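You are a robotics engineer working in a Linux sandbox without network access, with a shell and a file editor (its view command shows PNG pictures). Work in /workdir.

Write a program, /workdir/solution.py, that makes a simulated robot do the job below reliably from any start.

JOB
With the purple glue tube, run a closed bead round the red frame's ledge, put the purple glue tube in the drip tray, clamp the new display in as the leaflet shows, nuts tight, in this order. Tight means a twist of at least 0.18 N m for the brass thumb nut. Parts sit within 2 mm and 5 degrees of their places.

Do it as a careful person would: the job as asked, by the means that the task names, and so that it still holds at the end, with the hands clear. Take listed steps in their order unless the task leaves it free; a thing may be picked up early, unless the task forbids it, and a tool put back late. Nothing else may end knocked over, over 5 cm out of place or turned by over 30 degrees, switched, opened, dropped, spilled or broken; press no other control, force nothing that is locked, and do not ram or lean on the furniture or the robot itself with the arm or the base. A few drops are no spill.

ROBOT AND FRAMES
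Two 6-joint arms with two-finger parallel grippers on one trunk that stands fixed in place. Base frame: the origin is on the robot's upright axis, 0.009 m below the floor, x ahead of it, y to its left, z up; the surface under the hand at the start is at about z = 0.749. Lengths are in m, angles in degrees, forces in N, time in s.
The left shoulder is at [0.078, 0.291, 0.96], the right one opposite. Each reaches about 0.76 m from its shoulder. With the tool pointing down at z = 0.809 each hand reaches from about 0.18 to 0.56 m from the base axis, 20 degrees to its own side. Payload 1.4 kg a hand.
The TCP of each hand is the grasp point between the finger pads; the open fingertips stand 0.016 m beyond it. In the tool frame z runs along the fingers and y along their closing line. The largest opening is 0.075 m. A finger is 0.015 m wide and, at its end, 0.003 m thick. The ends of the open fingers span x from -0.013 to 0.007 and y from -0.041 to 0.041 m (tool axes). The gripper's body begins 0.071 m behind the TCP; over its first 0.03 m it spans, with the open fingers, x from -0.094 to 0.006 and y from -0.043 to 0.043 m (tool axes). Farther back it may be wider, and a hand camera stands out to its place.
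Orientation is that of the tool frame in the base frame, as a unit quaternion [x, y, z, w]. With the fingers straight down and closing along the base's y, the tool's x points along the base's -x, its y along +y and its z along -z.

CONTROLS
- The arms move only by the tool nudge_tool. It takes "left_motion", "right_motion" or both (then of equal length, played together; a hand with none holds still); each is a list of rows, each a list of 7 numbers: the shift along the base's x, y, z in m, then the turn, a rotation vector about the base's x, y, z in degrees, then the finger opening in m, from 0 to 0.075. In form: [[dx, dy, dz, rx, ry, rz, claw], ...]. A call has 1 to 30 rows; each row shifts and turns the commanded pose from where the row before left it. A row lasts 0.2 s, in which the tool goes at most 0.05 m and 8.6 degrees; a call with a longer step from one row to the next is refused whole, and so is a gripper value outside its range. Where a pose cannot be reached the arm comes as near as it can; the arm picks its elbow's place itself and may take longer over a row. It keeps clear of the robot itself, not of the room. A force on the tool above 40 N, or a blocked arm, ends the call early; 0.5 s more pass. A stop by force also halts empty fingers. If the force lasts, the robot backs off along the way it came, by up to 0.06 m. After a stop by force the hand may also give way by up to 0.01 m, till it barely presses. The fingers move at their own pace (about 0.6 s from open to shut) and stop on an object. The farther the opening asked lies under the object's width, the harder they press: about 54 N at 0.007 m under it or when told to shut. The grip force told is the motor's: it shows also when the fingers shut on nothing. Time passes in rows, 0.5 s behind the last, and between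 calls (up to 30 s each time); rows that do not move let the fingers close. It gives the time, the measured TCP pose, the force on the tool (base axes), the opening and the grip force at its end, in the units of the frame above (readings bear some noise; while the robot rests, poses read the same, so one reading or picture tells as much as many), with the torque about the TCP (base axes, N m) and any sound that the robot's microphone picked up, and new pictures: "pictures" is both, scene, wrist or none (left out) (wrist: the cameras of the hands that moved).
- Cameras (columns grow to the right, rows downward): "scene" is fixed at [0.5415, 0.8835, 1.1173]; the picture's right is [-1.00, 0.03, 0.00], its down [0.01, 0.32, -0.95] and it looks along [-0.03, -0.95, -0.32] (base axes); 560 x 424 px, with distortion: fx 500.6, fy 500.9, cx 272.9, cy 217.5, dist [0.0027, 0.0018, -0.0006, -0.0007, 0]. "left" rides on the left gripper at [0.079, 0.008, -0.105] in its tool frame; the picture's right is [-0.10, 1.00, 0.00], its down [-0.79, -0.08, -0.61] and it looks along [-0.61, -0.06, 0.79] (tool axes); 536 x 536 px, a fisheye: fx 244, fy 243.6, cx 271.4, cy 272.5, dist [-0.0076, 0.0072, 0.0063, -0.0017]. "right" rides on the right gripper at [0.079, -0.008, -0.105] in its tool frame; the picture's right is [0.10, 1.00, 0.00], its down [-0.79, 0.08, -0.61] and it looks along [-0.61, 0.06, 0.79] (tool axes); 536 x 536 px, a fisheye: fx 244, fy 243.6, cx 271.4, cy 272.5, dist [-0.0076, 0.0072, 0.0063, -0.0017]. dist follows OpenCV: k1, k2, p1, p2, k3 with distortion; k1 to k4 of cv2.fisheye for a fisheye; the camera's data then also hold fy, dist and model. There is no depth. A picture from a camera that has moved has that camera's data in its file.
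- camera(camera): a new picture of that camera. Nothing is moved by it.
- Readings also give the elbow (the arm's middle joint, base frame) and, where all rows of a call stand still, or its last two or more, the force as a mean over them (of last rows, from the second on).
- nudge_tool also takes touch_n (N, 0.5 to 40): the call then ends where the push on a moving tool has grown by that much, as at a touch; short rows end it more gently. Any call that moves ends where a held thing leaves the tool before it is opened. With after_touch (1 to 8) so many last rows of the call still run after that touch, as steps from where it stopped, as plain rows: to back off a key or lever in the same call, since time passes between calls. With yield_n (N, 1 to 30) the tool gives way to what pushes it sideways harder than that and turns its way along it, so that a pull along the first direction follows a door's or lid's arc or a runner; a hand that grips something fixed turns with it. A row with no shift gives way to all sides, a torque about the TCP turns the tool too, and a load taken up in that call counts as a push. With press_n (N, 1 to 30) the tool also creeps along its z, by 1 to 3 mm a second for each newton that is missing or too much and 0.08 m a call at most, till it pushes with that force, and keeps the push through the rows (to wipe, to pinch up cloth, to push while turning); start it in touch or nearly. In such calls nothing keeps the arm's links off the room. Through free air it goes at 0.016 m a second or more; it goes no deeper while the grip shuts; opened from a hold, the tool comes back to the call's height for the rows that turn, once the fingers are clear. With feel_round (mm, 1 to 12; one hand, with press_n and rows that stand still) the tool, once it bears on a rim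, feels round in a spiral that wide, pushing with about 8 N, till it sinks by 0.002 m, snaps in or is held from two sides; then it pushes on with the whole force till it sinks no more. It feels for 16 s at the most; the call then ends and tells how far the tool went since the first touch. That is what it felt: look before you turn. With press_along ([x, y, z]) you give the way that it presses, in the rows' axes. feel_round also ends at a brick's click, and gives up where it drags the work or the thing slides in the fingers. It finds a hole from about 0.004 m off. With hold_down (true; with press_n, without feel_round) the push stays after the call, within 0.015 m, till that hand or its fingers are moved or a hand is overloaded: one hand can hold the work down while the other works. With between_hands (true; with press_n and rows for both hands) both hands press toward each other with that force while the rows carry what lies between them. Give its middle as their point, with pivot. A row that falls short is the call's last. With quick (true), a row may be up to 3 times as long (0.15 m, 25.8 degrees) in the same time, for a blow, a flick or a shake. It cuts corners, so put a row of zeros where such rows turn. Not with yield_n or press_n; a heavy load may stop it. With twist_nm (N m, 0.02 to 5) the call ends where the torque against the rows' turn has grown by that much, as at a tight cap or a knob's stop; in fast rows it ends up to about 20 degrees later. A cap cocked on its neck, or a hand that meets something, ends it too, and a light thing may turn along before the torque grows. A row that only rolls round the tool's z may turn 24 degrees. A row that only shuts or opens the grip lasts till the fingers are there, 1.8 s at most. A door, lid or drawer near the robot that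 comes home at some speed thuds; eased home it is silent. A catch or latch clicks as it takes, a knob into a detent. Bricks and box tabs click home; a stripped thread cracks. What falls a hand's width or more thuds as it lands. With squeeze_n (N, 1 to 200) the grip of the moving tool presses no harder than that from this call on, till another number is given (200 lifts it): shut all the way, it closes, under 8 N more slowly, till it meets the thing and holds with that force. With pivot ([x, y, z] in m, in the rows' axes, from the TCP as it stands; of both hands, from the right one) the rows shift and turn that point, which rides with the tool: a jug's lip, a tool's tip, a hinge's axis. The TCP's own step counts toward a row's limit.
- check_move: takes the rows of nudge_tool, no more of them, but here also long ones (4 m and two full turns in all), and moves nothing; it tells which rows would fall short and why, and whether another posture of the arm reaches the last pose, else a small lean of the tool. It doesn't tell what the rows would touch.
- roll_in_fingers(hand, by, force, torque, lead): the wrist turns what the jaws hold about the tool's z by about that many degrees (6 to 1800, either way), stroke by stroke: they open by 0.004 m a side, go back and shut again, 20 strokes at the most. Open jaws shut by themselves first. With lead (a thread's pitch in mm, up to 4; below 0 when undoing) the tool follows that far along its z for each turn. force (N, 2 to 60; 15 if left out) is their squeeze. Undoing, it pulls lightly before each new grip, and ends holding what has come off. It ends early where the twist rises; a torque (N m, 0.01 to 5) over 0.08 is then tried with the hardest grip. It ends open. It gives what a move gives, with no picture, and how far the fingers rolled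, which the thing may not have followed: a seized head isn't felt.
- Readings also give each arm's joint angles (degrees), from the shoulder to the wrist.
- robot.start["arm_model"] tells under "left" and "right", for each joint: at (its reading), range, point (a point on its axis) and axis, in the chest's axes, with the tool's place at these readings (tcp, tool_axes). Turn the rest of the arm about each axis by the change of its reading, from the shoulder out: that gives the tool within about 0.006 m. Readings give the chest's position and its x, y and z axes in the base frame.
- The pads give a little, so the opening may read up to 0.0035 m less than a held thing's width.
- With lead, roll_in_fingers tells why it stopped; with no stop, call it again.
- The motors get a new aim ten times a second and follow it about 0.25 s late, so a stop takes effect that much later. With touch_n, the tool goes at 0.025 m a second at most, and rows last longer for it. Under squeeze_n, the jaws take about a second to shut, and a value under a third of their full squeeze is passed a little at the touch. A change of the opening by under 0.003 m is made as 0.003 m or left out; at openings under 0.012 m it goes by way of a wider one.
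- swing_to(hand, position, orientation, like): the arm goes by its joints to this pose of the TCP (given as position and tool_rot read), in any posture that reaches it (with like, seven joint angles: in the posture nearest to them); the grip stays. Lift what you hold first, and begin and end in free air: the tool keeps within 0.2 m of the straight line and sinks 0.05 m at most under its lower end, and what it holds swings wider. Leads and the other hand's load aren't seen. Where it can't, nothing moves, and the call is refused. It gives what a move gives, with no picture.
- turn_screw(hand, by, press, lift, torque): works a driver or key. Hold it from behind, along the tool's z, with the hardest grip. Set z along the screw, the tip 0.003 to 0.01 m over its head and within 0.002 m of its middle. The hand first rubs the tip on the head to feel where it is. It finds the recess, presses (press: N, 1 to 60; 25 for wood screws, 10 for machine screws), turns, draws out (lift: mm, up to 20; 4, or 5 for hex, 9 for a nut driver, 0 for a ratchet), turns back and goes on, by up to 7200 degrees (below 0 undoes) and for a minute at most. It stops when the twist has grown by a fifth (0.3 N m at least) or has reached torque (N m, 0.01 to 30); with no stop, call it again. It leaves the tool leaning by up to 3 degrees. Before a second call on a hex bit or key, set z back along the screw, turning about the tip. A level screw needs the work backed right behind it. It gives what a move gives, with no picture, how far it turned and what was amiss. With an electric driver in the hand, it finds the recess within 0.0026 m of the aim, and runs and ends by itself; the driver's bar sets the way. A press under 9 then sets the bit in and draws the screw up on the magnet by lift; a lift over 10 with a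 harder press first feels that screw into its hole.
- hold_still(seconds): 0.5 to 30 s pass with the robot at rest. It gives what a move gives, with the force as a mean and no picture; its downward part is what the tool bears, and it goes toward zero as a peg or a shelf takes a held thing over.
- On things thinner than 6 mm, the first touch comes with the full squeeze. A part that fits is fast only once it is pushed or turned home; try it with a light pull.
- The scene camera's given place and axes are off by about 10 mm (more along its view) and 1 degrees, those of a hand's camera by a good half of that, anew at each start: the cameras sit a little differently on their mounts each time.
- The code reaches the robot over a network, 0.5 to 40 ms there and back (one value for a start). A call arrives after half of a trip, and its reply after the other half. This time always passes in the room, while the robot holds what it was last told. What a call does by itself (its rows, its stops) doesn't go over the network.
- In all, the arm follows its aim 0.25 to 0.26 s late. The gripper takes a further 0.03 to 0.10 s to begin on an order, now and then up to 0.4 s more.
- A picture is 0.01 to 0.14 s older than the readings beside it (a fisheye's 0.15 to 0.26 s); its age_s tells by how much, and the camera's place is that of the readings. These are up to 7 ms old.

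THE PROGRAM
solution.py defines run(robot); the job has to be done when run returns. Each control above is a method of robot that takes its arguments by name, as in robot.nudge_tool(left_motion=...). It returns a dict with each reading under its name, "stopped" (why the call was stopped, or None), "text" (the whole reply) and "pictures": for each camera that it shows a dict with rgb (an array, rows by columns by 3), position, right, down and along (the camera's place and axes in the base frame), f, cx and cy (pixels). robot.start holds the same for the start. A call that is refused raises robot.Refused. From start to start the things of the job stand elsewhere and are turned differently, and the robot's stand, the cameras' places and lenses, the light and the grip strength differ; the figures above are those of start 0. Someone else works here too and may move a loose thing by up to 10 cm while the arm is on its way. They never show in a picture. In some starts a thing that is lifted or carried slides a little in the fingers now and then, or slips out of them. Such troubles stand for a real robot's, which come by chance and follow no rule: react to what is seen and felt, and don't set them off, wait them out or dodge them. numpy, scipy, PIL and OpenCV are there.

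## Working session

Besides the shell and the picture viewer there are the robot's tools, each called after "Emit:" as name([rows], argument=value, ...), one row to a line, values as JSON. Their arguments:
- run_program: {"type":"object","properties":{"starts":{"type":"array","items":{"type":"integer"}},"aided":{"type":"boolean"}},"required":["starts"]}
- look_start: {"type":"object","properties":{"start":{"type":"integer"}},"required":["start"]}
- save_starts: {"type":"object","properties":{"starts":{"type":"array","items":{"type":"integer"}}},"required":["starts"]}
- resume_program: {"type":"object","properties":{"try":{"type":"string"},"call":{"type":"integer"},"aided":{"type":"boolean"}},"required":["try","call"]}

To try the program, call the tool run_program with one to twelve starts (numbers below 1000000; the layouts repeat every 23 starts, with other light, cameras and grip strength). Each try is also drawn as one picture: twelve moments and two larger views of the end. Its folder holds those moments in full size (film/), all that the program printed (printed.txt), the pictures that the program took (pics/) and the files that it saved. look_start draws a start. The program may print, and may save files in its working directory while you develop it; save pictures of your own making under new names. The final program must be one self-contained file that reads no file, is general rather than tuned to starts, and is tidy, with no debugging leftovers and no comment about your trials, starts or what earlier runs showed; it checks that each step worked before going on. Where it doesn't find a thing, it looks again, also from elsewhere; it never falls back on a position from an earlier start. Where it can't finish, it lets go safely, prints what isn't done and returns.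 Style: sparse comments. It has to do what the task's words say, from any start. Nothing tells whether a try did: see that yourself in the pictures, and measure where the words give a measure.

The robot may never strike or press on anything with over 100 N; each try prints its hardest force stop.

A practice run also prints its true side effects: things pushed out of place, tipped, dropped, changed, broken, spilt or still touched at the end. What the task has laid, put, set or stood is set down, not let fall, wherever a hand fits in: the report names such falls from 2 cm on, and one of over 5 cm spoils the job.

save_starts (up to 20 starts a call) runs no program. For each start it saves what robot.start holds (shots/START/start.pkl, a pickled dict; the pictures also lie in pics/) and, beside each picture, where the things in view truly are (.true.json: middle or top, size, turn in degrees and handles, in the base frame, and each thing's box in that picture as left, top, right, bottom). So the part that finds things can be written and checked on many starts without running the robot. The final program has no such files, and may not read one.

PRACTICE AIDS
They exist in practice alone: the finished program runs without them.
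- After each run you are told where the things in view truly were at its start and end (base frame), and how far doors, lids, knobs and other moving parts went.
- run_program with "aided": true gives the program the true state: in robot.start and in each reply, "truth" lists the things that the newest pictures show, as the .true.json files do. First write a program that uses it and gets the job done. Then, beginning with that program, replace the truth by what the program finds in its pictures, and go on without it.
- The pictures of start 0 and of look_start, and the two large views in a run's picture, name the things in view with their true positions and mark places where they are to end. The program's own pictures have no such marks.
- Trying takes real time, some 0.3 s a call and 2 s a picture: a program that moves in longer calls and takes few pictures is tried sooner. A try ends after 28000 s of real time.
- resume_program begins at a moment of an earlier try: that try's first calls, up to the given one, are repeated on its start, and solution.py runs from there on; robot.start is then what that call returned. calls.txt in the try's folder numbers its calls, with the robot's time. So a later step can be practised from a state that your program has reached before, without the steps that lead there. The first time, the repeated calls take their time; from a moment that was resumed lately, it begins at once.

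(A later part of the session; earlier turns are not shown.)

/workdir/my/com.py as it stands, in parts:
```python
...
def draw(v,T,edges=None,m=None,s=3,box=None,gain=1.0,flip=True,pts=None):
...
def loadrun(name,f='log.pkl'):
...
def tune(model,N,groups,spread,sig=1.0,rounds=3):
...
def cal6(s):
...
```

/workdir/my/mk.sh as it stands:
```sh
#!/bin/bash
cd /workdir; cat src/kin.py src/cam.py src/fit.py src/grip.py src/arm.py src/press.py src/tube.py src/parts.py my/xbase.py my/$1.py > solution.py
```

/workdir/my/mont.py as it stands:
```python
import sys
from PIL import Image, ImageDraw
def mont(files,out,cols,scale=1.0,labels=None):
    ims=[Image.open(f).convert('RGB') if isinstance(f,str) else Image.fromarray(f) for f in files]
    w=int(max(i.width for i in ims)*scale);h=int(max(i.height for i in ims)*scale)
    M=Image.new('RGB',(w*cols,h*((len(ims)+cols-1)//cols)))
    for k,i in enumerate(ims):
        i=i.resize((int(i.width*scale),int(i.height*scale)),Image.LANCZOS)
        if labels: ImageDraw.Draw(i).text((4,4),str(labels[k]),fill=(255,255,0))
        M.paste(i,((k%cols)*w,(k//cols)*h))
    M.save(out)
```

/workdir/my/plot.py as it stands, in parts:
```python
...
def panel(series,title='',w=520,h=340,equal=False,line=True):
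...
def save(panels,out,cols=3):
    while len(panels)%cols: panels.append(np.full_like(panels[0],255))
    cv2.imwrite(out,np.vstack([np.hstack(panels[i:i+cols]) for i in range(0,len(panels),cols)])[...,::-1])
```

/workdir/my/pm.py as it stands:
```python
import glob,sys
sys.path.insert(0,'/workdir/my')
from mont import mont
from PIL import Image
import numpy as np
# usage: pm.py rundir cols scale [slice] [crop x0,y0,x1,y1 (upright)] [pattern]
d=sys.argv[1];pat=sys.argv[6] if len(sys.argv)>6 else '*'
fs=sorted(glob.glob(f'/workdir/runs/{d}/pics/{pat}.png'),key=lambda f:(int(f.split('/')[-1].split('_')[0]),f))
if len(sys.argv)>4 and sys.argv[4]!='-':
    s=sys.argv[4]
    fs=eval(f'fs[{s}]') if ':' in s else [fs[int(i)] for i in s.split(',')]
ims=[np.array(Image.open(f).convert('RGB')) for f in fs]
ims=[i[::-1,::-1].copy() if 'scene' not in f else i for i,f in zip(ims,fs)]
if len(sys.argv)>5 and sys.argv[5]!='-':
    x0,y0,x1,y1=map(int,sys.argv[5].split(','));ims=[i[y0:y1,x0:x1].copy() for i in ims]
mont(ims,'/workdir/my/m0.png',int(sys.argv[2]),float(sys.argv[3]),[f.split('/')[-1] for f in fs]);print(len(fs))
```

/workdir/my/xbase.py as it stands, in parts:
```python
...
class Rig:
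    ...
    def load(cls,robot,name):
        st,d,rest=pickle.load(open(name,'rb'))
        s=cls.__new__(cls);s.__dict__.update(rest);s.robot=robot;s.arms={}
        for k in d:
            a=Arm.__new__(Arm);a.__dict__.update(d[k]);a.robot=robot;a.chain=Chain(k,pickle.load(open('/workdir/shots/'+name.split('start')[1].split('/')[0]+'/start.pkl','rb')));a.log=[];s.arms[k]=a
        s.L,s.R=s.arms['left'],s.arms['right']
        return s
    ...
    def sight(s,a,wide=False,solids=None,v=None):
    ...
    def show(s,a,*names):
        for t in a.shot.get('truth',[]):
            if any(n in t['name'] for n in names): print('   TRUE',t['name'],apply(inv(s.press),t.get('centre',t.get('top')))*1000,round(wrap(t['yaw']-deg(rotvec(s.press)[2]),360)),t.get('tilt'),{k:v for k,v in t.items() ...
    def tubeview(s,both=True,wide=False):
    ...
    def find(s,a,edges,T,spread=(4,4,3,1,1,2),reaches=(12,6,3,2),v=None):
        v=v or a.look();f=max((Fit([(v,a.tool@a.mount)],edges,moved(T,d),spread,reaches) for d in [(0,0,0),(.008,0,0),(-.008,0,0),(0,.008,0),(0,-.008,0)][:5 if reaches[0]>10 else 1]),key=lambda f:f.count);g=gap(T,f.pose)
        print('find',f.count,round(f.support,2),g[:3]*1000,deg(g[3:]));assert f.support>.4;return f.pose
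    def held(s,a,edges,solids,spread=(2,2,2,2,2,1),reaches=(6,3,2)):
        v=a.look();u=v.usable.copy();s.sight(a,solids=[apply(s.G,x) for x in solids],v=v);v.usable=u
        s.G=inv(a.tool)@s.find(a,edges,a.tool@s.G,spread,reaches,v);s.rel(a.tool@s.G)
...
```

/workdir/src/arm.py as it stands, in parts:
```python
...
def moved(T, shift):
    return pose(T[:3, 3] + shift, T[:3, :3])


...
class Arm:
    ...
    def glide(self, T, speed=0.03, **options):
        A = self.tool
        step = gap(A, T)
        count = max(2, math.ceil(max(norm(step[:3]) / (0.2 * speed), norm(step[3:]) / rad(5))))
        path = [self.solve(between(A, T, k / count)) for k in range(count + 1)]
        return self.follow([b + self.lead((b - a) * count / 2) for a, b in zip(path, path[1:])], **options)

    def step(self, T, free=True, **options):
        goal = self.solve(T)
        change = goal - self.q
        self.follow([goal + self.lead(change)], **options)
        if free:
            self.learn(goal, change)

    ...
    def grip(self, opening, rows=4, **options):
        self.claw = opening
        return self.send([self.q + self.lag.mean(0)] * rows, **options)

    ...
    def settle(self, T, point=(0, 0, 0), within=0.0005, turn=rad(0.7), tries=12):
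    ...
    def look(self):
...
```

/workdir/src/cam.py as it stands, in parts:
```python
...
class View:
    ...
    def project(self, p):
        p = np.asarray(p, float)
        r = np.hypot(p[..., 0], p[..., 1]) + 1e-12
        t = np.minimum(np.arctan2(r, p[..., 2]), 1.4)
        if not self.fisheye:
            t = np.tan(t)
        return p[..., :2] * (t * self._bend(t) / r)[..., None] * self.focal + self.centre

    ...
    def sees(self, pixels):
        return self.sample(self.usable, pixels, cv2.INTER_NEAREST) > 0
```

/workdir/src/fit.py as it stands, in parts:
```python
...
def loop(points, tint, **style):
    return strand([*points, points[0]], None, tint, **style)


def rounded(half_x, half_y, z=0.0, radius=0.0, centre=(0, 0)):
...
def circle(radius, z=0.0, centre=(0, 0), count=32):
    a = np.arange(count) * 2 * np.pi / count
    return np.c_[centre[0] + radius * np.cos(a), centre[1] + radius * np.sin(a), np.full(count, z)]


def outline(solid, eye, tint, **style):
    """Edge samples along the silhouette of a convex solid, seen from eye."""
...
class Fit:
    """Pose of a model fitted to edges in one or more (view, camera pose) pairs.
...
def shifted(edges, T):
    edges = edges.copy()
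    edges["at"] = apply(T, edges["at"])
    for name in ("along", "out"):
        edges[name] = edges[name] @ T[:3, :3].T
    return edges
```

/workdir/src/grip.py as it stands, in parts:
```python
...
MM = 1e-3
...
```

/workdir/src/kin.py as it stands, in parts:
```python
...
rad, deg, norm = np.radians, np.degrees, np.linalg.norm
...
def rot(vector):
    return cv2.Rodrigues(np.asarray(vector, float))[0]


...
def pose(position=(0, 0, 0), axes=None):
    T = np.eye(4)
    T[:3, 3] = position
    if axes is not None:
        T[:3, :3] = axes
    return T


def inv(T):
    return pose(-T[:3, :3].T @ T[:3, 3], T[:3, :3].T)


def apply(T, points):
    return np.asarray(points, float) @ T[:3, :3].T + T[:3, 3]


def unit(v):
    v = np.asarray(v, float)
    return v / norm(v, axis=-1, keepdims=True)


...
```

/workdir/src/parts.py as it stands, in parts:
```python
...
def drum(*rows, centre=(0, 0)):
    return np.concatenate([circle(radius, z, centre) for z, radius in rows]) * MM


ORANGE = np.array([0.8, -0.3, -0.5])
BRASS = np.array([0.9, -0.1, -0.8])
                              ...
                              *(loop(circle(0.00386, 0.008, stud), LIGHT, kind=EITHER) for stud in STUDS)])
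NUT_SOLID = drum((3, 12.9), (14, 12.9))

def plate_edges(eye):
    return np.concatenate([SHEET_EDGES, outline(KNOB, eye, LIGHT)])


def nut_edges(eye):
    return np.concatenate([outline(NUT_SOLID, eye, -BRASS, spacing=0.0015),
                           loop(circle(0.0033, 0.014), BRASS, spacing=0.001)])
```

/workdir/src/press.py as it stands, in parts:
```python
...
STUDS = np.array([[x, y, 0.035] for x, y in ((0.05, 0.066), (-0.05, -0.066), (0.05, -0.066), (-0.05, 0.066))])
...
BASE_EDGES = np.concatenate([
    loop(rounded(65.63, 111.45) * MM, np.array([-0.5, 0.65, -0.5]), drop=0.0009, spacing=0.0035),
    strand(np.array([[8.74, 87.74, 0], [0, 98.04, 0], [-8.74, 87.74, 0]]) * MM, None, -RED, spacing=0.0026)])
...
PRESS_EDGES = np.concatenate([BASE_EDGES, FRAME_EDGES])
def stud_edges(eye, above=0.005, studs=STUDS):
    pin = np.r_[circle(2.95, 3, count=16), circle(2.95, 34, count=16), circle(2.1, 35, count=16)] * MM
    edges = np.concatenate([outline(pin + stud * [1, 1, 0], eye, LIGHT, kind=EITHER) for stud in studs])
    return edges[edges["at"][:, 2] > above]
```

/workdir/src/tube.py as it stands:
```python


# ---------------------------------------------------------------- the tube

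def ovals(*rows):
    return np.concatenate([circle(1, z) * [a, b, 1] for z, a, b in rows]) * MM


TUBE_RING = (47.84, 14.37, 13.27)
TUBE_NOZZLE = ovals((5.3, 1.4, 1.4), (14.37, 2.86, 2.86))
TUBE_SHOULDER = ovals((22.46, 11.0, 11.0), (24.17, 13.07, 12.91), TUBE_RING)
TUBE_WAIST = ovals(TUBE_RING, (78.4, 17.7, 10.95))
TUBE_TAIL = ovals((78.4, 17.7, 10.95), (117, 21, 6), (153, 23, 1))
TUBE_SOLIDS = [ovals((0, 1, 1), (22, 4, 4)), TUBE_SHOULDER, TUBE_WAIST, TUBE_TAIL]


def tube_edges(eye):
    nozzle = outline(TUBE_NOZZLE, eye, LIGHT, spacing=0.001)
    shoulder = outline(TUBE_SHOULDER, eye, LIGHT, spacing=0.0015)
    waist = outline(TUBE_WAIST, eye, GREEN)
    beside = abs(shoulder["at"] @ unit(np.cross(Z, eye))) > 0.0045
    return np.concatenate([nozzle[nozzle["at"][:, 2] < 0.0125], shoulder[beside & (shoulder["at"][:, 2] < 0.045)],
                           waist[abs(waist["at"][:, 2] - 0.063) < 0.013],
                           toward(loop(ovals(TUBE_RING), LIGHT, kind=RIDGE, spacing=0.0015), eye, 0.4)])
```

Emit:
resume_program(try="023_start21", call=206, aided=true)

```text
start 21: the program ran to its end; ended at 363 s after 113 calls; force stops 0; side effects: dp nut1 is still touched; picture: runs/024_start21/film.png
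truly, at the start (base frame, m): purple glue tube middle [0.571, -0.009, 0.827], turned -19.0 degrees; red frame middle [0.411, 0.048, 0.754], turned -179.0 degrees; drip top [0.555, 0.175, 0.742], turned -73.0 degrees; new display middle [0.298, 0.295, 0.752], turned 179.0 degrees; rubber press pad middle [0.403, 0.293, 0.755], turned -91.0 degrees; clear press plate middle [0.541, -0.16, 0.768], turned 13.0 degrees; brass thumb nut middle [0.346, -0.326, 0.745], turned 74.0 degrees; brass thumb nut middle [0.286, -0.042, 0.745], turned 67.0 degrees; brass thumb nut middle [0.272, -0.234, 0.745], turned 43.0 degrees; brass thumb nut middle [0.314, 0.129, 0.745], turned 165.0 degrees; clamp rest middle [0.443, -0.187, 0.745], turned -93.0 degrees; display rest middle [0.348, 0.294, 0.745], turned -91.0 degrees; drip tray middle [0.555, 0.175, 0.747], turned -73.0 degrees; glue stand middle [0.571, -0.009, 0.769], turned -109.0 degrees; teal mister middle [0.448, -0.417, 0.793], turned -89.0 degrees; blue swab tube middle [0.548, -0.4, 0.779], turned -89.0 degrees
truly, at the end (base frame, m): purple glue tube middle [0.574, 0.022, 0.827], turned -37.0 degrees; red frame middle [0.41, 0.048, 0.754], turned -179.0 degrees; drip top [0.555, 0.175, 0.742], turned -73.0 degrees; new display middle [0.411, 0.048, 0.756], turned -179.0 degrees; rubber press pad middle [0.411, 0.049, 0.761], turned -89.0 degrees; clear press plate middle [0.412, 0.048, 0.783], turned 91.0 degrees; brass thumb nut middle [0.346, -0.326, 0.745], turned 74.0 degrees; brass thumb nut middle [0.359, -0.02, 0.8], turned 68.0 degrees; brass thumb nut middle [0.272, -0.234, 0.745], turned 43.0 degrees; brass thumb nut middle [0.314, 0.129, 0.745], turned 165.0 degrees; display rest middle [0.348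, 0.294, 0.745], turned -91.0 degrees; clamp rest middle [0.443, -0.187, 0.745], turned -93.0 degrees; glue stand middle [0.574, 0.022, 0.769], turned -127.0 degrees; drip tray middle [0.555, 0.175, 0.747], turned -73.0 degrees; teal mister middle [0.448, -0.417, 0.793], turned -89.0 degrees; leaflet middle [0.775, 0.076, 0.871], turned -97.0 degrees
sight right 305 0.75 [7.06 1.16 2.72] [-0.78 -0.51 -0.36]
sight right 303 0.82 [0.16 0.08 0.15] [-0.31  0.38  0.07]
find 216 0.96 [-0.04 -0.01  0.  ] [ 0.09 -0.12  0.02]
   rel [ 3.22 -3.33 37.21] [-0.59 -0.1  -0.38]
12
sight right 325 0.88 [-0.61  0.95  0.8 ] [-0.43  0.34  0.18]
find 218 0.97 [-0.01  0.05 -0.01] [ 0.01 -0.02  0.05]
   rel [-0.89  0.43 38.24] [-0.16  0.59  0.16]
   TRUE clear press plate [-1.    0.02 55.  ] 90 1 {}
8
sight right 302 0.82 [0.32 0.18 0.61] [-0.25  0.26  0.03]
find 214 0.95 [0.03 0.   0.01] [ 0.01  0.02 -0.  ]
   rel [ 0.41 -0.01 38.25] [-0.27  0.3  -0.05]
   TRUE clear press plate [ 0. -0. 55.] 90 1 {}
sight right 308 0.83 [-0.04 -0.61 -0.83] [-0.2   0.49  0.05]
find 205 0.91 [-0.04  0.14 -0.1 ] [-0.03 -0.11  0.03]
   rel [-1.06 -1.18 24.17] [-0.24  0.26 -0.02]
   TRUE clear press plate [-1.02 -0.98 41.  ] 90 1 {}
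sight right 293 0.78 [-0.24 -0.15  0.9 ] [-0.53 -0.12  0.14]
find 205 0.91 [0.05 0.16 0.04] [ 0.33 -0.05  0.05]
   rel [ 0.57  0.6  15.97] [ 0.2  -0.43  0.07]
   TRUE clear press plate [ 0. -0. 33.] 90 0 {}
sight right 392 0.82 [ 0.01  1.22 -2.46] [-0.21 -0.28 -0.11]
find 269 0.89 [ 0.72  0.84 -0.95] [ 0.04 -0.47  0.1 ]
   rel [ 0.73  0.83 15.05] [ 0.03 -0.47  0.1 ]
   TRUE clear press plate [ 1.   -0.02 33.  ] 90 0 {}
find 75 0.83 [ 0.3   9.46 -3.57] [-0.05 -0.04 -0.  ]
find 78 0.87 [-1.69  0.47 -2.19] [-0.07 -0.   -0.  ]
12
find 83 0.92 [ 0.62  0.21 -0.15] [-0.04  0.04 -0.  ]
0.025 4.0
find 54 0.95 [ 0.27  0.93 -1.37] [-0.52  0.88 -0.  ]
[ 1.09  0.21 21.68]
sight right 363 0.81 [ 2.79 -0.9   1.13] [ 0.52 -0.35 -0.28]
find 40 0.7 [ 0.19  0.2  -0.08] [-0.08  0.12  0.  ]
   rel [-43.88 -67.05  57.43] [ 0.48 -0.37 -0.46]
sight right 294 0.79 [-0.11 -1.92  0.  ] [ 0.43 -0.27  0.14]
find 48 0.84 [ 0.04  0.07 -0.13] [-0.03  0.12  0.  ]
   rel [-49.51 -67.33  40.56] [ 0.38 -0.08  0.09]
12
sight right 301 0.8 [-1.08  1.68 -0.72] [ 0.2  -0.4   0.31]
find 54 0.95 [ 0.02  0.06 -0.14] [-0.03  0.13  0.  ]
   rel [-50.59 -63.83  36.17] [ 0.14 -0.38  0.29]
   TRUE brass thumb nut [ -71.52 -372.81   -5.  ] 73 0 {}
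   TRUE brass thumb nut [-53.18 -67.08  50.  ] 67 1 {}
   TRUE brass thumb nut [-143.9  -279.53   -5.  ] 42 0 {}
   TRUE brass thumb nut [-95.57  82.68  -5.  ] 164 0 {}
sight left 410 0.74 [-0.05 -0.87  2.82] [-0.21 -0.68 -0.14]
```

```bash
cd /workdir && cat > my/t34.py <<'EOF'
exec(open('my/com.py').read())
st,d,r,V=loadrun('024_start21');ims=[];press=r['press']
for v in V['right'][-7:]+V['left'][-1:]:
    c=min((np.array(t['centre']) for t in v.truth if 'nut' in t['name']),key=lambda c:norm(c-(.32,-.03,.77)))
    T=pose(c-Z*.007)
    f=max((Fit([(v,v.C)],nut_edges,moved(T,dd),(6,6,6,.5,.5,.01),(12,6,3,2)) for dd in[(0,0,0),(0,.01,0)]),key=lambda f:f.count);print(f.support,(f.pose-T)[:3,3]*1000)
    ims.append(draw(v,inv(v.C)@f.pose,nut_edges,s=5,box=80,gain=1.3))
mont(ims,'my/m0.png',4)
EOF
python my/t34.py
```

```text
0.8222222222222222 [ 0.54  9.9  -4.55]
0.8666666666666667 [-1.35 10.03 -5.97]
0.9333333333333333 [-0.81 10.1  -5.82]
0.9473684210526315 [ 0.08 10.57 -4.42]
0.6349206349206349 [  2.77   7.11 -13.52]
0.9152542372881356 [ 3.15  6.28 -7.88]
0.9491525423728814 [ 3.74  1.99 -7.02]
0.2777777777777778 [-0.98  1.04 -5.68]
```

View /workdir/my/m0.png

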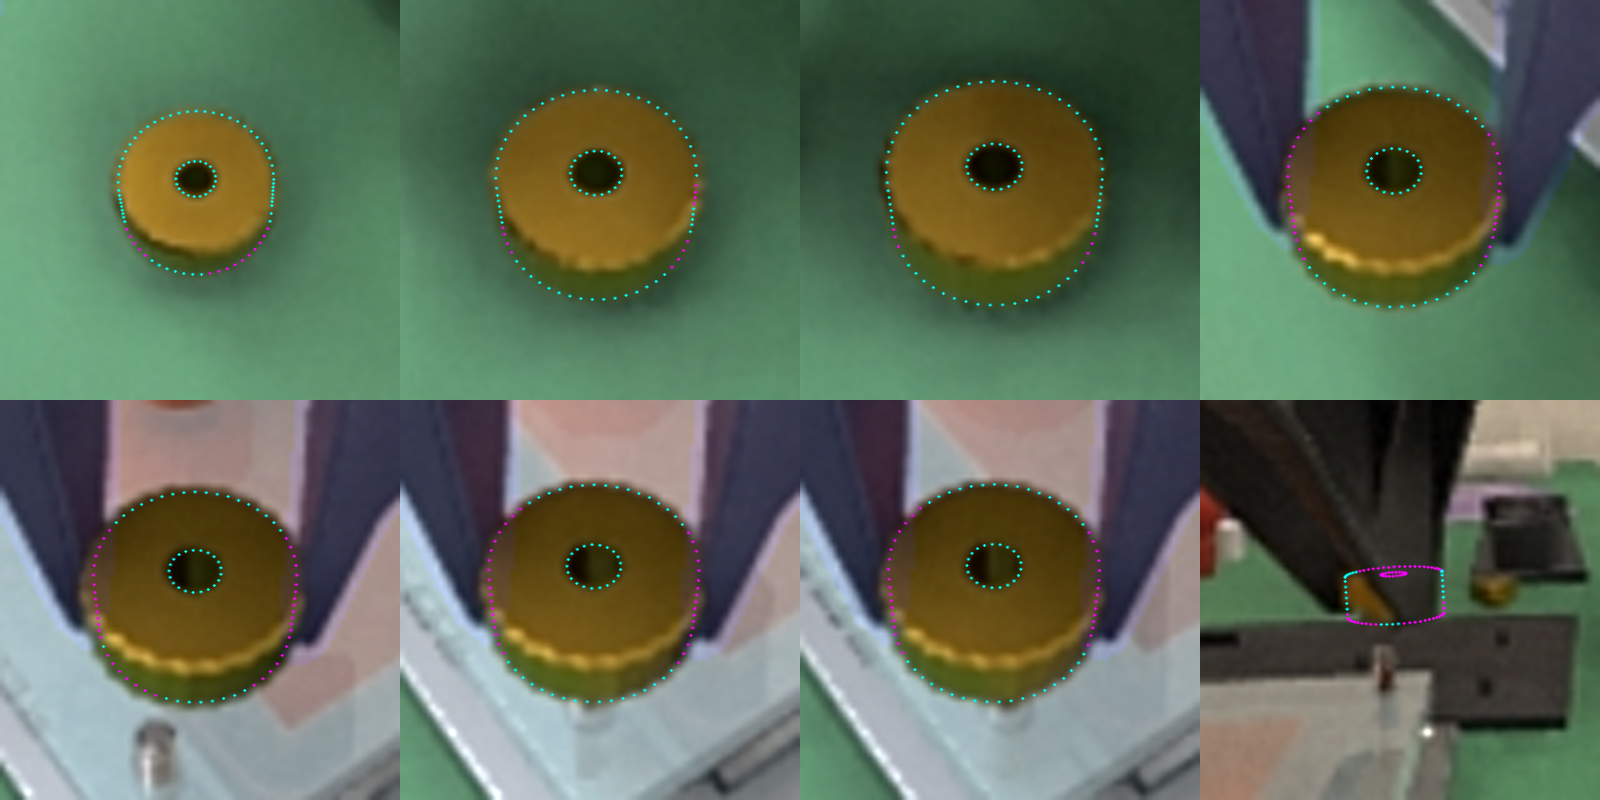

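```bash
cd /workdir && cat > my/t35.py <<'EOF'
exec(open('my/com.py').read())
D={s:cal6(s) for s in(17,21,1,16)}
def model(P):
    S=drum((P.z0,P.r0),(P.z0+1,P.r),(13,P.r),(14,P.r1))
    return lambda eye:np.concatenate([outline(S,eye,-BRASS,spacing=.0015),loop(circle(P.rh*MM,.014),BRASS,spacing=.001)])
N=dict(z0=1,r0=12.5,r=13,r1=12.5,rh=3.3);E=model(type('P',(),N));G=[];ims=[];TT=[]
for s,(st,V,tr,press) in D.items():
    W=[]
    for v in V:
        f=Fit([(v,v.C)],PRESS_EDGES,press,(5,5,5,2,2,2))
        if f.support>.8 and f.count>300: v.C=press@inv(f.pose)@v.C;W.append(v)
    for t in st['truth']:
        if 'nut' in t['name'] and t['tilt']==0:
            T=pose(np.array(t['centre'])-Z*.007)
            S=[(v,v.C) for v in W if norm(v.C[:3,3]-T[:3,3])<.26 and v.sees(v.project(apply(inv(v.C)@T,circle(.02)))[None]).all()]
            if len(S)>3:
                f=Fit(S,E,T,(2,2,2,.01,.01,.01));print(s,len(S),f.support,(f.pose-T)[:3,3]*1000);G.append([S,f.pose]);TT.append(T)
E=tune(model,N,G,(2,2,2,.01,.01,.01),sig=2)
for g,T in zip(G,TT):
    print((g[1]-T)[:3,3]*1000)
    e=[]
    for v,C in g[0]:
        f=Fit([(v,C)],E,g[1],(9,9,9,.01,.01,.01),(3,2));e.append((norm(f.pose[:3,3]-C[:3,3])/norm(g[1][:3,3]-C[:3,3])-1)*100)
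    print('   depth %',np.round(e,1))
    for v,C in sorted(g[0],key=lambda s:unit(s[1][:3,3]-T[:3,3])[2])[:1]: ims.append(draw(v,inv(C)@g[1],E,s=5,box=60,gain=1.3))
mont(ims,'my/m0.png',5)
EOF
time python my/t35.py
```

```text
17 20 0.671609006040637 [-0.22 -1.08 -1.29]
17 16 0.6866804692891649 [ 1.15 -1.07 -1.18]
21 9 0.6916243654822335 [ 0.79  0.31 -0.31]
21 10 0.6344676180021954 [ 0.25  0.6  -0.23]
1 19 0.6763173132599885 [-0.01  0.58 -0.26]
tune 0 5687 0.41972855448890417
tune 1 5725 0.2531201598477333
tune 2 5677 0.21592446300847593
z0=3.58, r0=12.30, r=12.66, r1=12.34, rh=2.91 
 sig [0.09 0.05 0.01 0.02 0.01]
[-0.22 -1.06 -0.82]
   depth % [ 0.8  0.9 -0.2  1.9 -0.2  1.   1.   1.2  2.5  1.5  1.8  1.   0.6  1.5  0.   0.6  1.3  0.7  0.5  1.4]
[ 1.14 -1.08 -0.64]
   depth % [2.  1.3 0.6 1.3 1.4 0.6 1.3 0.8 1.1 1.3 0.6 2.4 1.1 1.  1.  0.9]
[0.78 0.38 0.27]
   depth % [ 1.4  1.   0.8  0.9  2.6  1.4 -0.1  0.8  0.9]
[0.33 0.57 0.09]
   depth % [ 0.7  0.1  1.8  0.6 -0.5  1.1  1.   1.   1.9  0.5]
[-0.01  0.61  0.35]
   depth % [ 1.3  0.9  1.9  0.6  1.1  1.5  0.8  1.5 -0.3  1.2  0.1  0.   0.6  0.6  1.2  0.1  1.1  0.4  1.6]
real	0m7.424s
user	0m6.328s
sys	0m1.286s
```

View /workdir/my/m0.png

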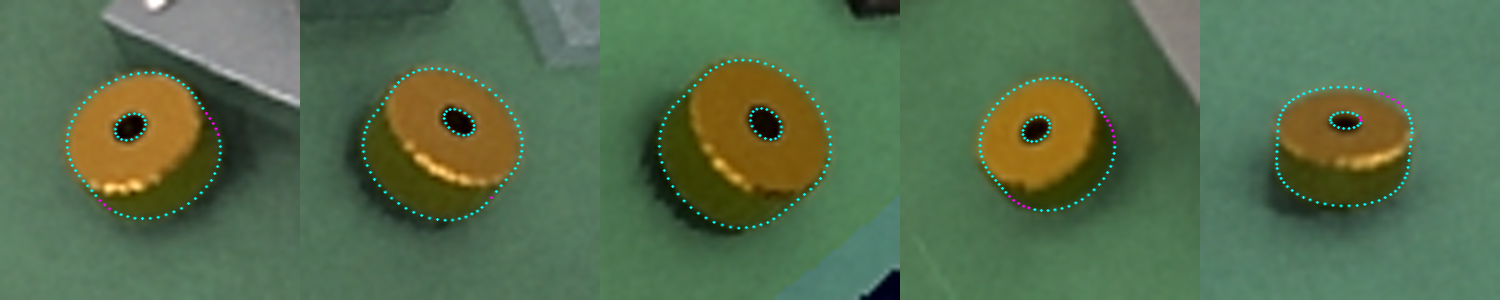

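```bash
cd /workdir && sed -i 's/NUT_SOLID = drum((3, 12.9), (14, 12.9))/NUT_SOLID = drum((3.7, 12.2), (4.7, 12.55), (13, 12.55), (14, 12.25))/; s/circle(0.0033, 0.014)/circle(0.0029, 0.014)/' src/parts.py; tail -1 runs/024_start21/calls.txt; cat > my/e17.py <<'EOF'
FROM='024_start21/log.pkl'
E0=np.concatenate([BASE_EDGES,shifted(loop(rounded(27.83, 71.83, 8) * MM, -ORANGE, spacing=0.003),pose((.00037,.0013,.0075),rot(Z*rad(-.17))))])
def edges2(eye): return np.concatenate([E0,stud_edges(eye,.026),shifted(plate_edges(eye-Z*.016),pose((.0007,.0007,.0153)))])
def nut(g,b):
    t=min((t for t in b.shot['truth'] if 'nut' in t['name']),key=lambda t:norm(t['centre']-apply(g.press,STUDS[1])))
    print('   NUT',(apply(inv(g.press),t['centre'])-STUDS[1])*1000-[0,0,7],t['yaw'],t['tilt'],{k:v for k,v in t.items() if k not in('name','centre','yaw','tilt','size','box','foot_top_z')},b.reply['right_moment'],b.reply['right_contact_force']);return t
def main(g,a,b,robot):
    P=g.press[:3,3];g.edges=edges2;goal=g.press@pose(STUDS[1])
    v=g.sight(b);t=nut(g,b)
    g.G=inv(b.tool)@g.find(b,nut_edges,pose(np.array(t['centre'])-Z*.007,g.press[:3,:3]),(3,3,.01,.01,.01,.01),(8,4,2),v);print(g.G[:3,3]*1000)
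    def h(): g.held(b,nut_edges,[NUT_SOLID],(.5,.5,.01,.01,.01,.01),(3,2));nut(g,b)
    W=np.array([4e-4,4e-4,1e-3])
    for k in range(2): print(b.settle(moved(goal@inv(g.G),Z*.002),g.G[:3,3],within=W,turn=rad(1.5)));h()
    for z in(0,-.002,-.004,-.007):
        b.step(moved(goal@inv(g.G),Z*z),False);h()
    a.look()
    for ang in(-20,-40,-60,-90,-120):
        b.glide(goal@pose(Z*-.005,rot(Z*rad(ang)))@inv(g.G));h()
    b.grip(.036);h();a.look()
    b.glide(moved(b.tool,Z*.03));h();a.look()
EOF
my/mk.sh e17
```

```text
319 363.4 s camera
```

Emit:
resume_program(try="024_start21", call=319, aided=true)

```text
start 21: the program crashed; ended at 423 s after 63 calls; force stops 0; side effects: none; picture: runs/025_start21/film.png
truly, at the start (base frame, m): purple glue tube middle [0.571, -0.009, 0.827], turned -19.0 degrees; red frame middle [0.411, 0.048, 0.754], turned -179.0 degrees; drip top [0.555, 0.175, 0.742], turned -73.0 degrees; new display middle [0.298, 0.295, 0.752], turned 179.0 degrees; rubber press pad middle [0.403, 0.293, 0.755], turned -91.0 degrees; clear press plate middle [0.541, -0.16, 0.768], turned 13.0 degrees; brass thumb nut middle [0.346, -0.326, 0.745], turned 74.0 degrees; brass thumb nut middle [0.286, -0.042, 0.745], turned 67.0 degrees; brass thumb nut middle [0.272, -0.234, 0.745], turned 43.0 degrees; brass thumb nut middle [0.314, 0.129, 0.745], turned 165.0 degrees; clamp rest middle [0.443, -0.187, 0.745], turned -93.0 degrees; display rest middle [0.348, 0.294, 0.745], turned -91.0 degrees; drip tray middle [0.555, 0.175, 0.747], turned -73.0 degrees; glue stand middle [0.571, -0.009, 0.769], turned -109.0 degrees; teal mister middle [0.448, -0.417, 0.793], turned -89.0 degrees; blue swab tube middle [0.548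, -0.4, 0.779], turned -89.0 degrees
truly, at the end (base frame, m): purple glue tube middle [0.574, 0.022, 0.827], turned -37.0 degrees; red frame middle [0.41, 0.048, 0.754], turned -179.0 degrees; drip top [0.555, 0.175, 0.742], turned -73.0 degrees; new display middle [0.411, 0.048, 0.756], turned -179.0 degrees; rubber press pad middle [0.411, 0.049, 0.761], turned -89.0 degrees; clear press plate middle [0.412, 0.048, 0.783], turned 91.0 degrees; brass thumb nut middle [0.346, -0.326, 0.745], turned 74.0 degrees; brass thumb nut middle [0.362, -0.019, 0.786], turned -51.0 degrees; brass thumb nut middle [0.272, -0.234, 0.745], turned 43.0 degrees; brass thumb nut middle [0.314, 0.129, 0.745], turned 165.0 degrees; display rest middle [0.348, 0.294, 0.745], turned -91.0 degrees; clamp rest middle [0.443, -0.187, 0.745], turned -93.0 degrees; glue stand middle [0.574, 0.022, 0.769], turned -127.0 degrees; drip tray middle [0.555, 0.175, 0.747], turned -73.0 degrees; teal mister middle [0.448, -0.417, 0.793], turned -89.0 degrees; leaflet middle [0.775, 0.076, 0.871], turned -97.0 degrees
, 2.0, 1.8]
sight right 505 0.91 [-0.27 -0.13 -0.34] [-0.21  0.06  0.07]
find 53 1.0 [ 0.06 -0.   -0.  ] [0. 0. 0.]
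   rel [-48.96 -67.81  35.26] [  0.22   0.32 -89.92]
   NUT [ 0.8  -2.15  0.  ] -22.0 1 {} [-0.02, 0.08, 0.02] [2.8, 1.7, 2.2]
sight right 441 0.79 [ 0.51 -2.04 -0.95] [-0.16  0.18  0.09]
find 51 0.98 [-0.16  0.11  0.  ] [-0. -0.  0.]
   rel [-49.98 -65.94  29.82] [   0.19    0.66 -119.28]
   NUT [-0.16 -0.13 -6.  ] -51.0 0 {} [-0.03, -0.08, 0.03] [1.7, 1.2, -0.2]
sight right 425 0.79 [0.36 0.43 0.61] [ 0.07  0.07 -0.08]
find 78 0.94 [-0.2  -0.07 -0.  ] [ 0. -0. -0.]
   rel [-50.01 -65.96  29.73] [   0.22    0.69 -119.48]
   NUT [-0.16 -0.13 -6.  ] -51.0 0 {} [-0.03, 0.03, 0.01] [-0.2, -0.2, -0.1]
sight right 502 0.8 [ 0.12  0.34 -1.54] [-0.11 -0.01 -0.02]
find 1 0.01 [-0.1   0.05  0.  ] [-0. -0. -0.]
Traceback (most recent call last):
  File "solution.py", line 720, in run
    try: main(g,g.L,g.R,robot)
         ~~~~^^^^^^^^^^^^^^^^^
  File "solution.py", line 741, in main
    b.glide(moved(b.tool,Z*.03));h();a.look()
                                 ~^^
  File "solution.py", line 732, in h
    def h(): g.held(b,nut_edges,[NUT_SOLID],(.5,.5,.01,.01,.01,.01),(3,2));nut(g,b)
             ~~~~~~^^^^^^^^^^^^^^^^^^^^^^^^^^^^^^^^^^^^^^^^^^^^^^^^^^^^^^^
  File "solution.py", line 711, in held
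    s.G=inv(a.tool)@s.find(a,edges,a.tool@s.G,spread,reaches,v);s.rel(a.tool@s.G)
                    ~~~~~~^^^^^^^^^^^^^^^^^^^^^^^^^^^^^^^^^^^^^
  File "solution.py", line 708, in find
    print('find',f.count,round(f.support,2),g[:3]*1000,deg(g[3:]));assert f.support>.4;return f.pose
                                                                          ^^^^^^^^^^^^
AssertionError

During handling of the above exception, another exception occurred:

Traceback (most recent call last):
  File "solution.py", line 721, in run
    finally: g.dump()
             ~~~~~~^^
  File "solution.py", line 657, in dump
    pickle.dump((r.start,d,{n:v for n,v in s.__dict__.items() if n not in('robot','arms','L','R')}),open(name,'wb'))
    ~~~~~~~~~~~^^^^^^^^^^^^^^^^^^^^^^^^^^^^^^^^^^^^^^^^^^^^^^^^^^^^^^^^^^^^^^^^^^^^^^^^^^^^^^^^^^^^^^^^^^^^^^^^^^^^^
_pickle.PicklingError: Can't pickle <function edges2 at 0x7f9e468899e0>: import of module '<run_path>' failed
```

```bash
cd /workdir && grep -v '^find\|^sight' runs/025_start21/printed.txt | head -32; sed -i "s/if n not in('robot','arms','L','R')/if n not in('robot','arms','L','R') and not callable(v)/" my/xbase.py; python my/pm.py 025_start21 3 2.5 '-3:' 170,220,370,370 '*left'; tail -12 runs/025_start21/calls.txt | tr '\n' ';'
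```

```text
   NUT [-3.18 -1.08  8.  ] 68.0 1 {} [0.0, -0.05, 0.01] [-1.8, -2.7, 0.0]
[ 5.1  -0.1  15.55]
12
   rel [-50.19 -66.5   35.93] [ 0.3  -0.61  0.23]
   NUT [-0.16 -0.13  2.  ] 68.0 1 {} [0.02, -0.03, 0.01] [-1.2, -2.3, -0.1]
8
   rel [-50.05 -66.19  35.81] [ 0.61 -0.85 -0.03]
   NUT [-0.16 -0.13  2.  ] 68.0 1 {} [0.0, -0.02, 0.0] [0.1, -0.9, -0.8]
   rel [-48.07 -64.03  36.29] [ 0.64 -0.53  0.05]
   NUT [2.89 2.81 3.  ] 68.0 1 {} [-0.02, -0.05, -0.02] [-3.1, -2.8, 0.0]
   rel [-49.68 -65.61  33.63] [ 0.34 -0.06  0.1 ]
   NUT [0.87 1.85 1.  ] 68.0 1 {} [0.04, 0.01, 0.05] [-4.1, -3.5, -1.0]
   rel [-47.05 -63.94  32.58] [ 0.4  -0.42 -0.06]
   NUT [3.91 3.79 0.  ] 68.0 1 {} [0.02, 0.03, 0.03] [-3.5, -3.2, 0.5]
   rel [-47.14 -63.99  32.56] [ 0.44 -0.49 -0.06]
   NUT [3.91 3.79 0.  ] 68.0 1 {} [-0.04, 0.07, -0.01] [1.5, 0.0, 3.8]
   rel [-45.01 -65.4   33.34] [ -1.39   0.19 -20.03]
   NUT [4.85 0.78 0.  ] 48.0 2 {} [0.05, 0.01, 0.03] [1.6, 2.2, 2.3]
   rel [-47.36 -66.42  34.95] [ -0.17   0.21 -40.29]
   NUT [ 2.82 -1.19  0.  ] 28.0 1 {} [-0.06, 0.02, 0.06] [4.1, 2.3, 1.9]
   rel [-48.09 -67.67  35.25] [  0.35   0.19 -59.68]
   NUT [ 1.8  -2.17  0.  ] 9.0 1 {} [-0.01, 0.03, 0.05] [2.7, 2.0, 1.8]
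   rel [-48.96 -67.81  35.26] [  0.22   0.32 -89.92]
   NUT [ 0.8  -2.15  0.  ] -22.0 1 {} [-0.02, 0.08, 0.02] [2.8, 1.7, 2.2]
   rel [-49.98 -65.94  29.82] [   0.19    0.66 -119.28]
   NUT [-0.16 -0.13 -6.  ] -51.0 0 {} [-0.03, -0.08, 0.03] [1.7, 1.2, -0.2]
   rel [-50.01 -65.96  29.73] [   0.22    0.69 -119.48]
   NUT [-0.16 -0.13 -6.  ] -51.0 0 {} [-0.03, 0.03, 0.01] [-0.2, -0.2, -0.1]
Traceback (most recent call last):
  File "solution.py", line 720, in run
    try: main(g,g.L,g.R,robot)
         ~~~~^^^^^^^^^^^^^^^^^
3
371 413.6 s camera;372 415.8 s nudge_tool;373 416.9 s hold_still;374 416.9 s camera;375 418.3 s nudge_tool;376 419.3 s hold_still;377 419.3 s camera;378 420.4 s hold_still;379 420.4 s camera;380 422.3 s nudge_tool;381 423.3 s hold_still;382 423.3 s camera;
```

View /workdir/my/m0.png

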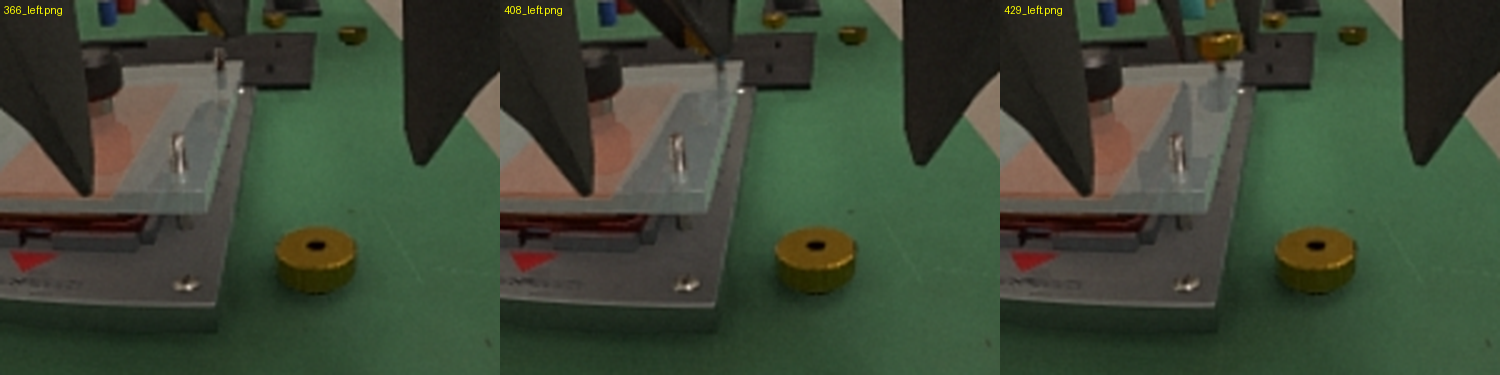

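```bash
cd /workdir
cat > my/t36.py <<'EOF'
exec(open('my/com.py').read())
L=[]
for run in sys.argv[2:]:
    st,d,r=pickle.load(open(f'runs/{run}/log.pkl','rb'));L+=d[sys.argv[1]]['log']
q=None;H=[];Pu=[]
for k,l in enumerate(L):
    if isinstance(l[0],str): q=l[1];continue
    if q is not None:
        c=l[0]
        if len(c)==4 and abs(c[1]-c[0]).max()>1e-4 and abs(c[2]-c[0]).max()<1e-9: Pu.append((k*np.ones(6),deg(c[1]-q),deg(l[3]-q)))
        else: H.append((k*np.ones(6),deg(c[-1]-l[3]),deg(l[3]-q)))
    q=l[3]
H=np.array(H);Pu=np.array(Pu);P=[]
for j in range(6):
    m=H[:,2,j];P.append(panel([(H[s,0,j],H[s,1,j]) for s in(m>.08,m<-.08,abs(m)<=.08)],f'j{j} lag vs call (r:+ g:- b:still)',line=False,w=520,h=250))
for j in range(6): n=len(Pu);P.append(panel([(Pu[a:a+n//3+1,1,j],Pu[a:a+n//3+1,2,j]) for a in range(0,n,n//3+1)],f'j{j} pulse move vs peak',line=False,w=520,h=250))
save(P,'my/m0.png')
EOF
python my/t36.py right 019_start21 022_start21 023_start21 024_start21
```

```text
(no output)
```

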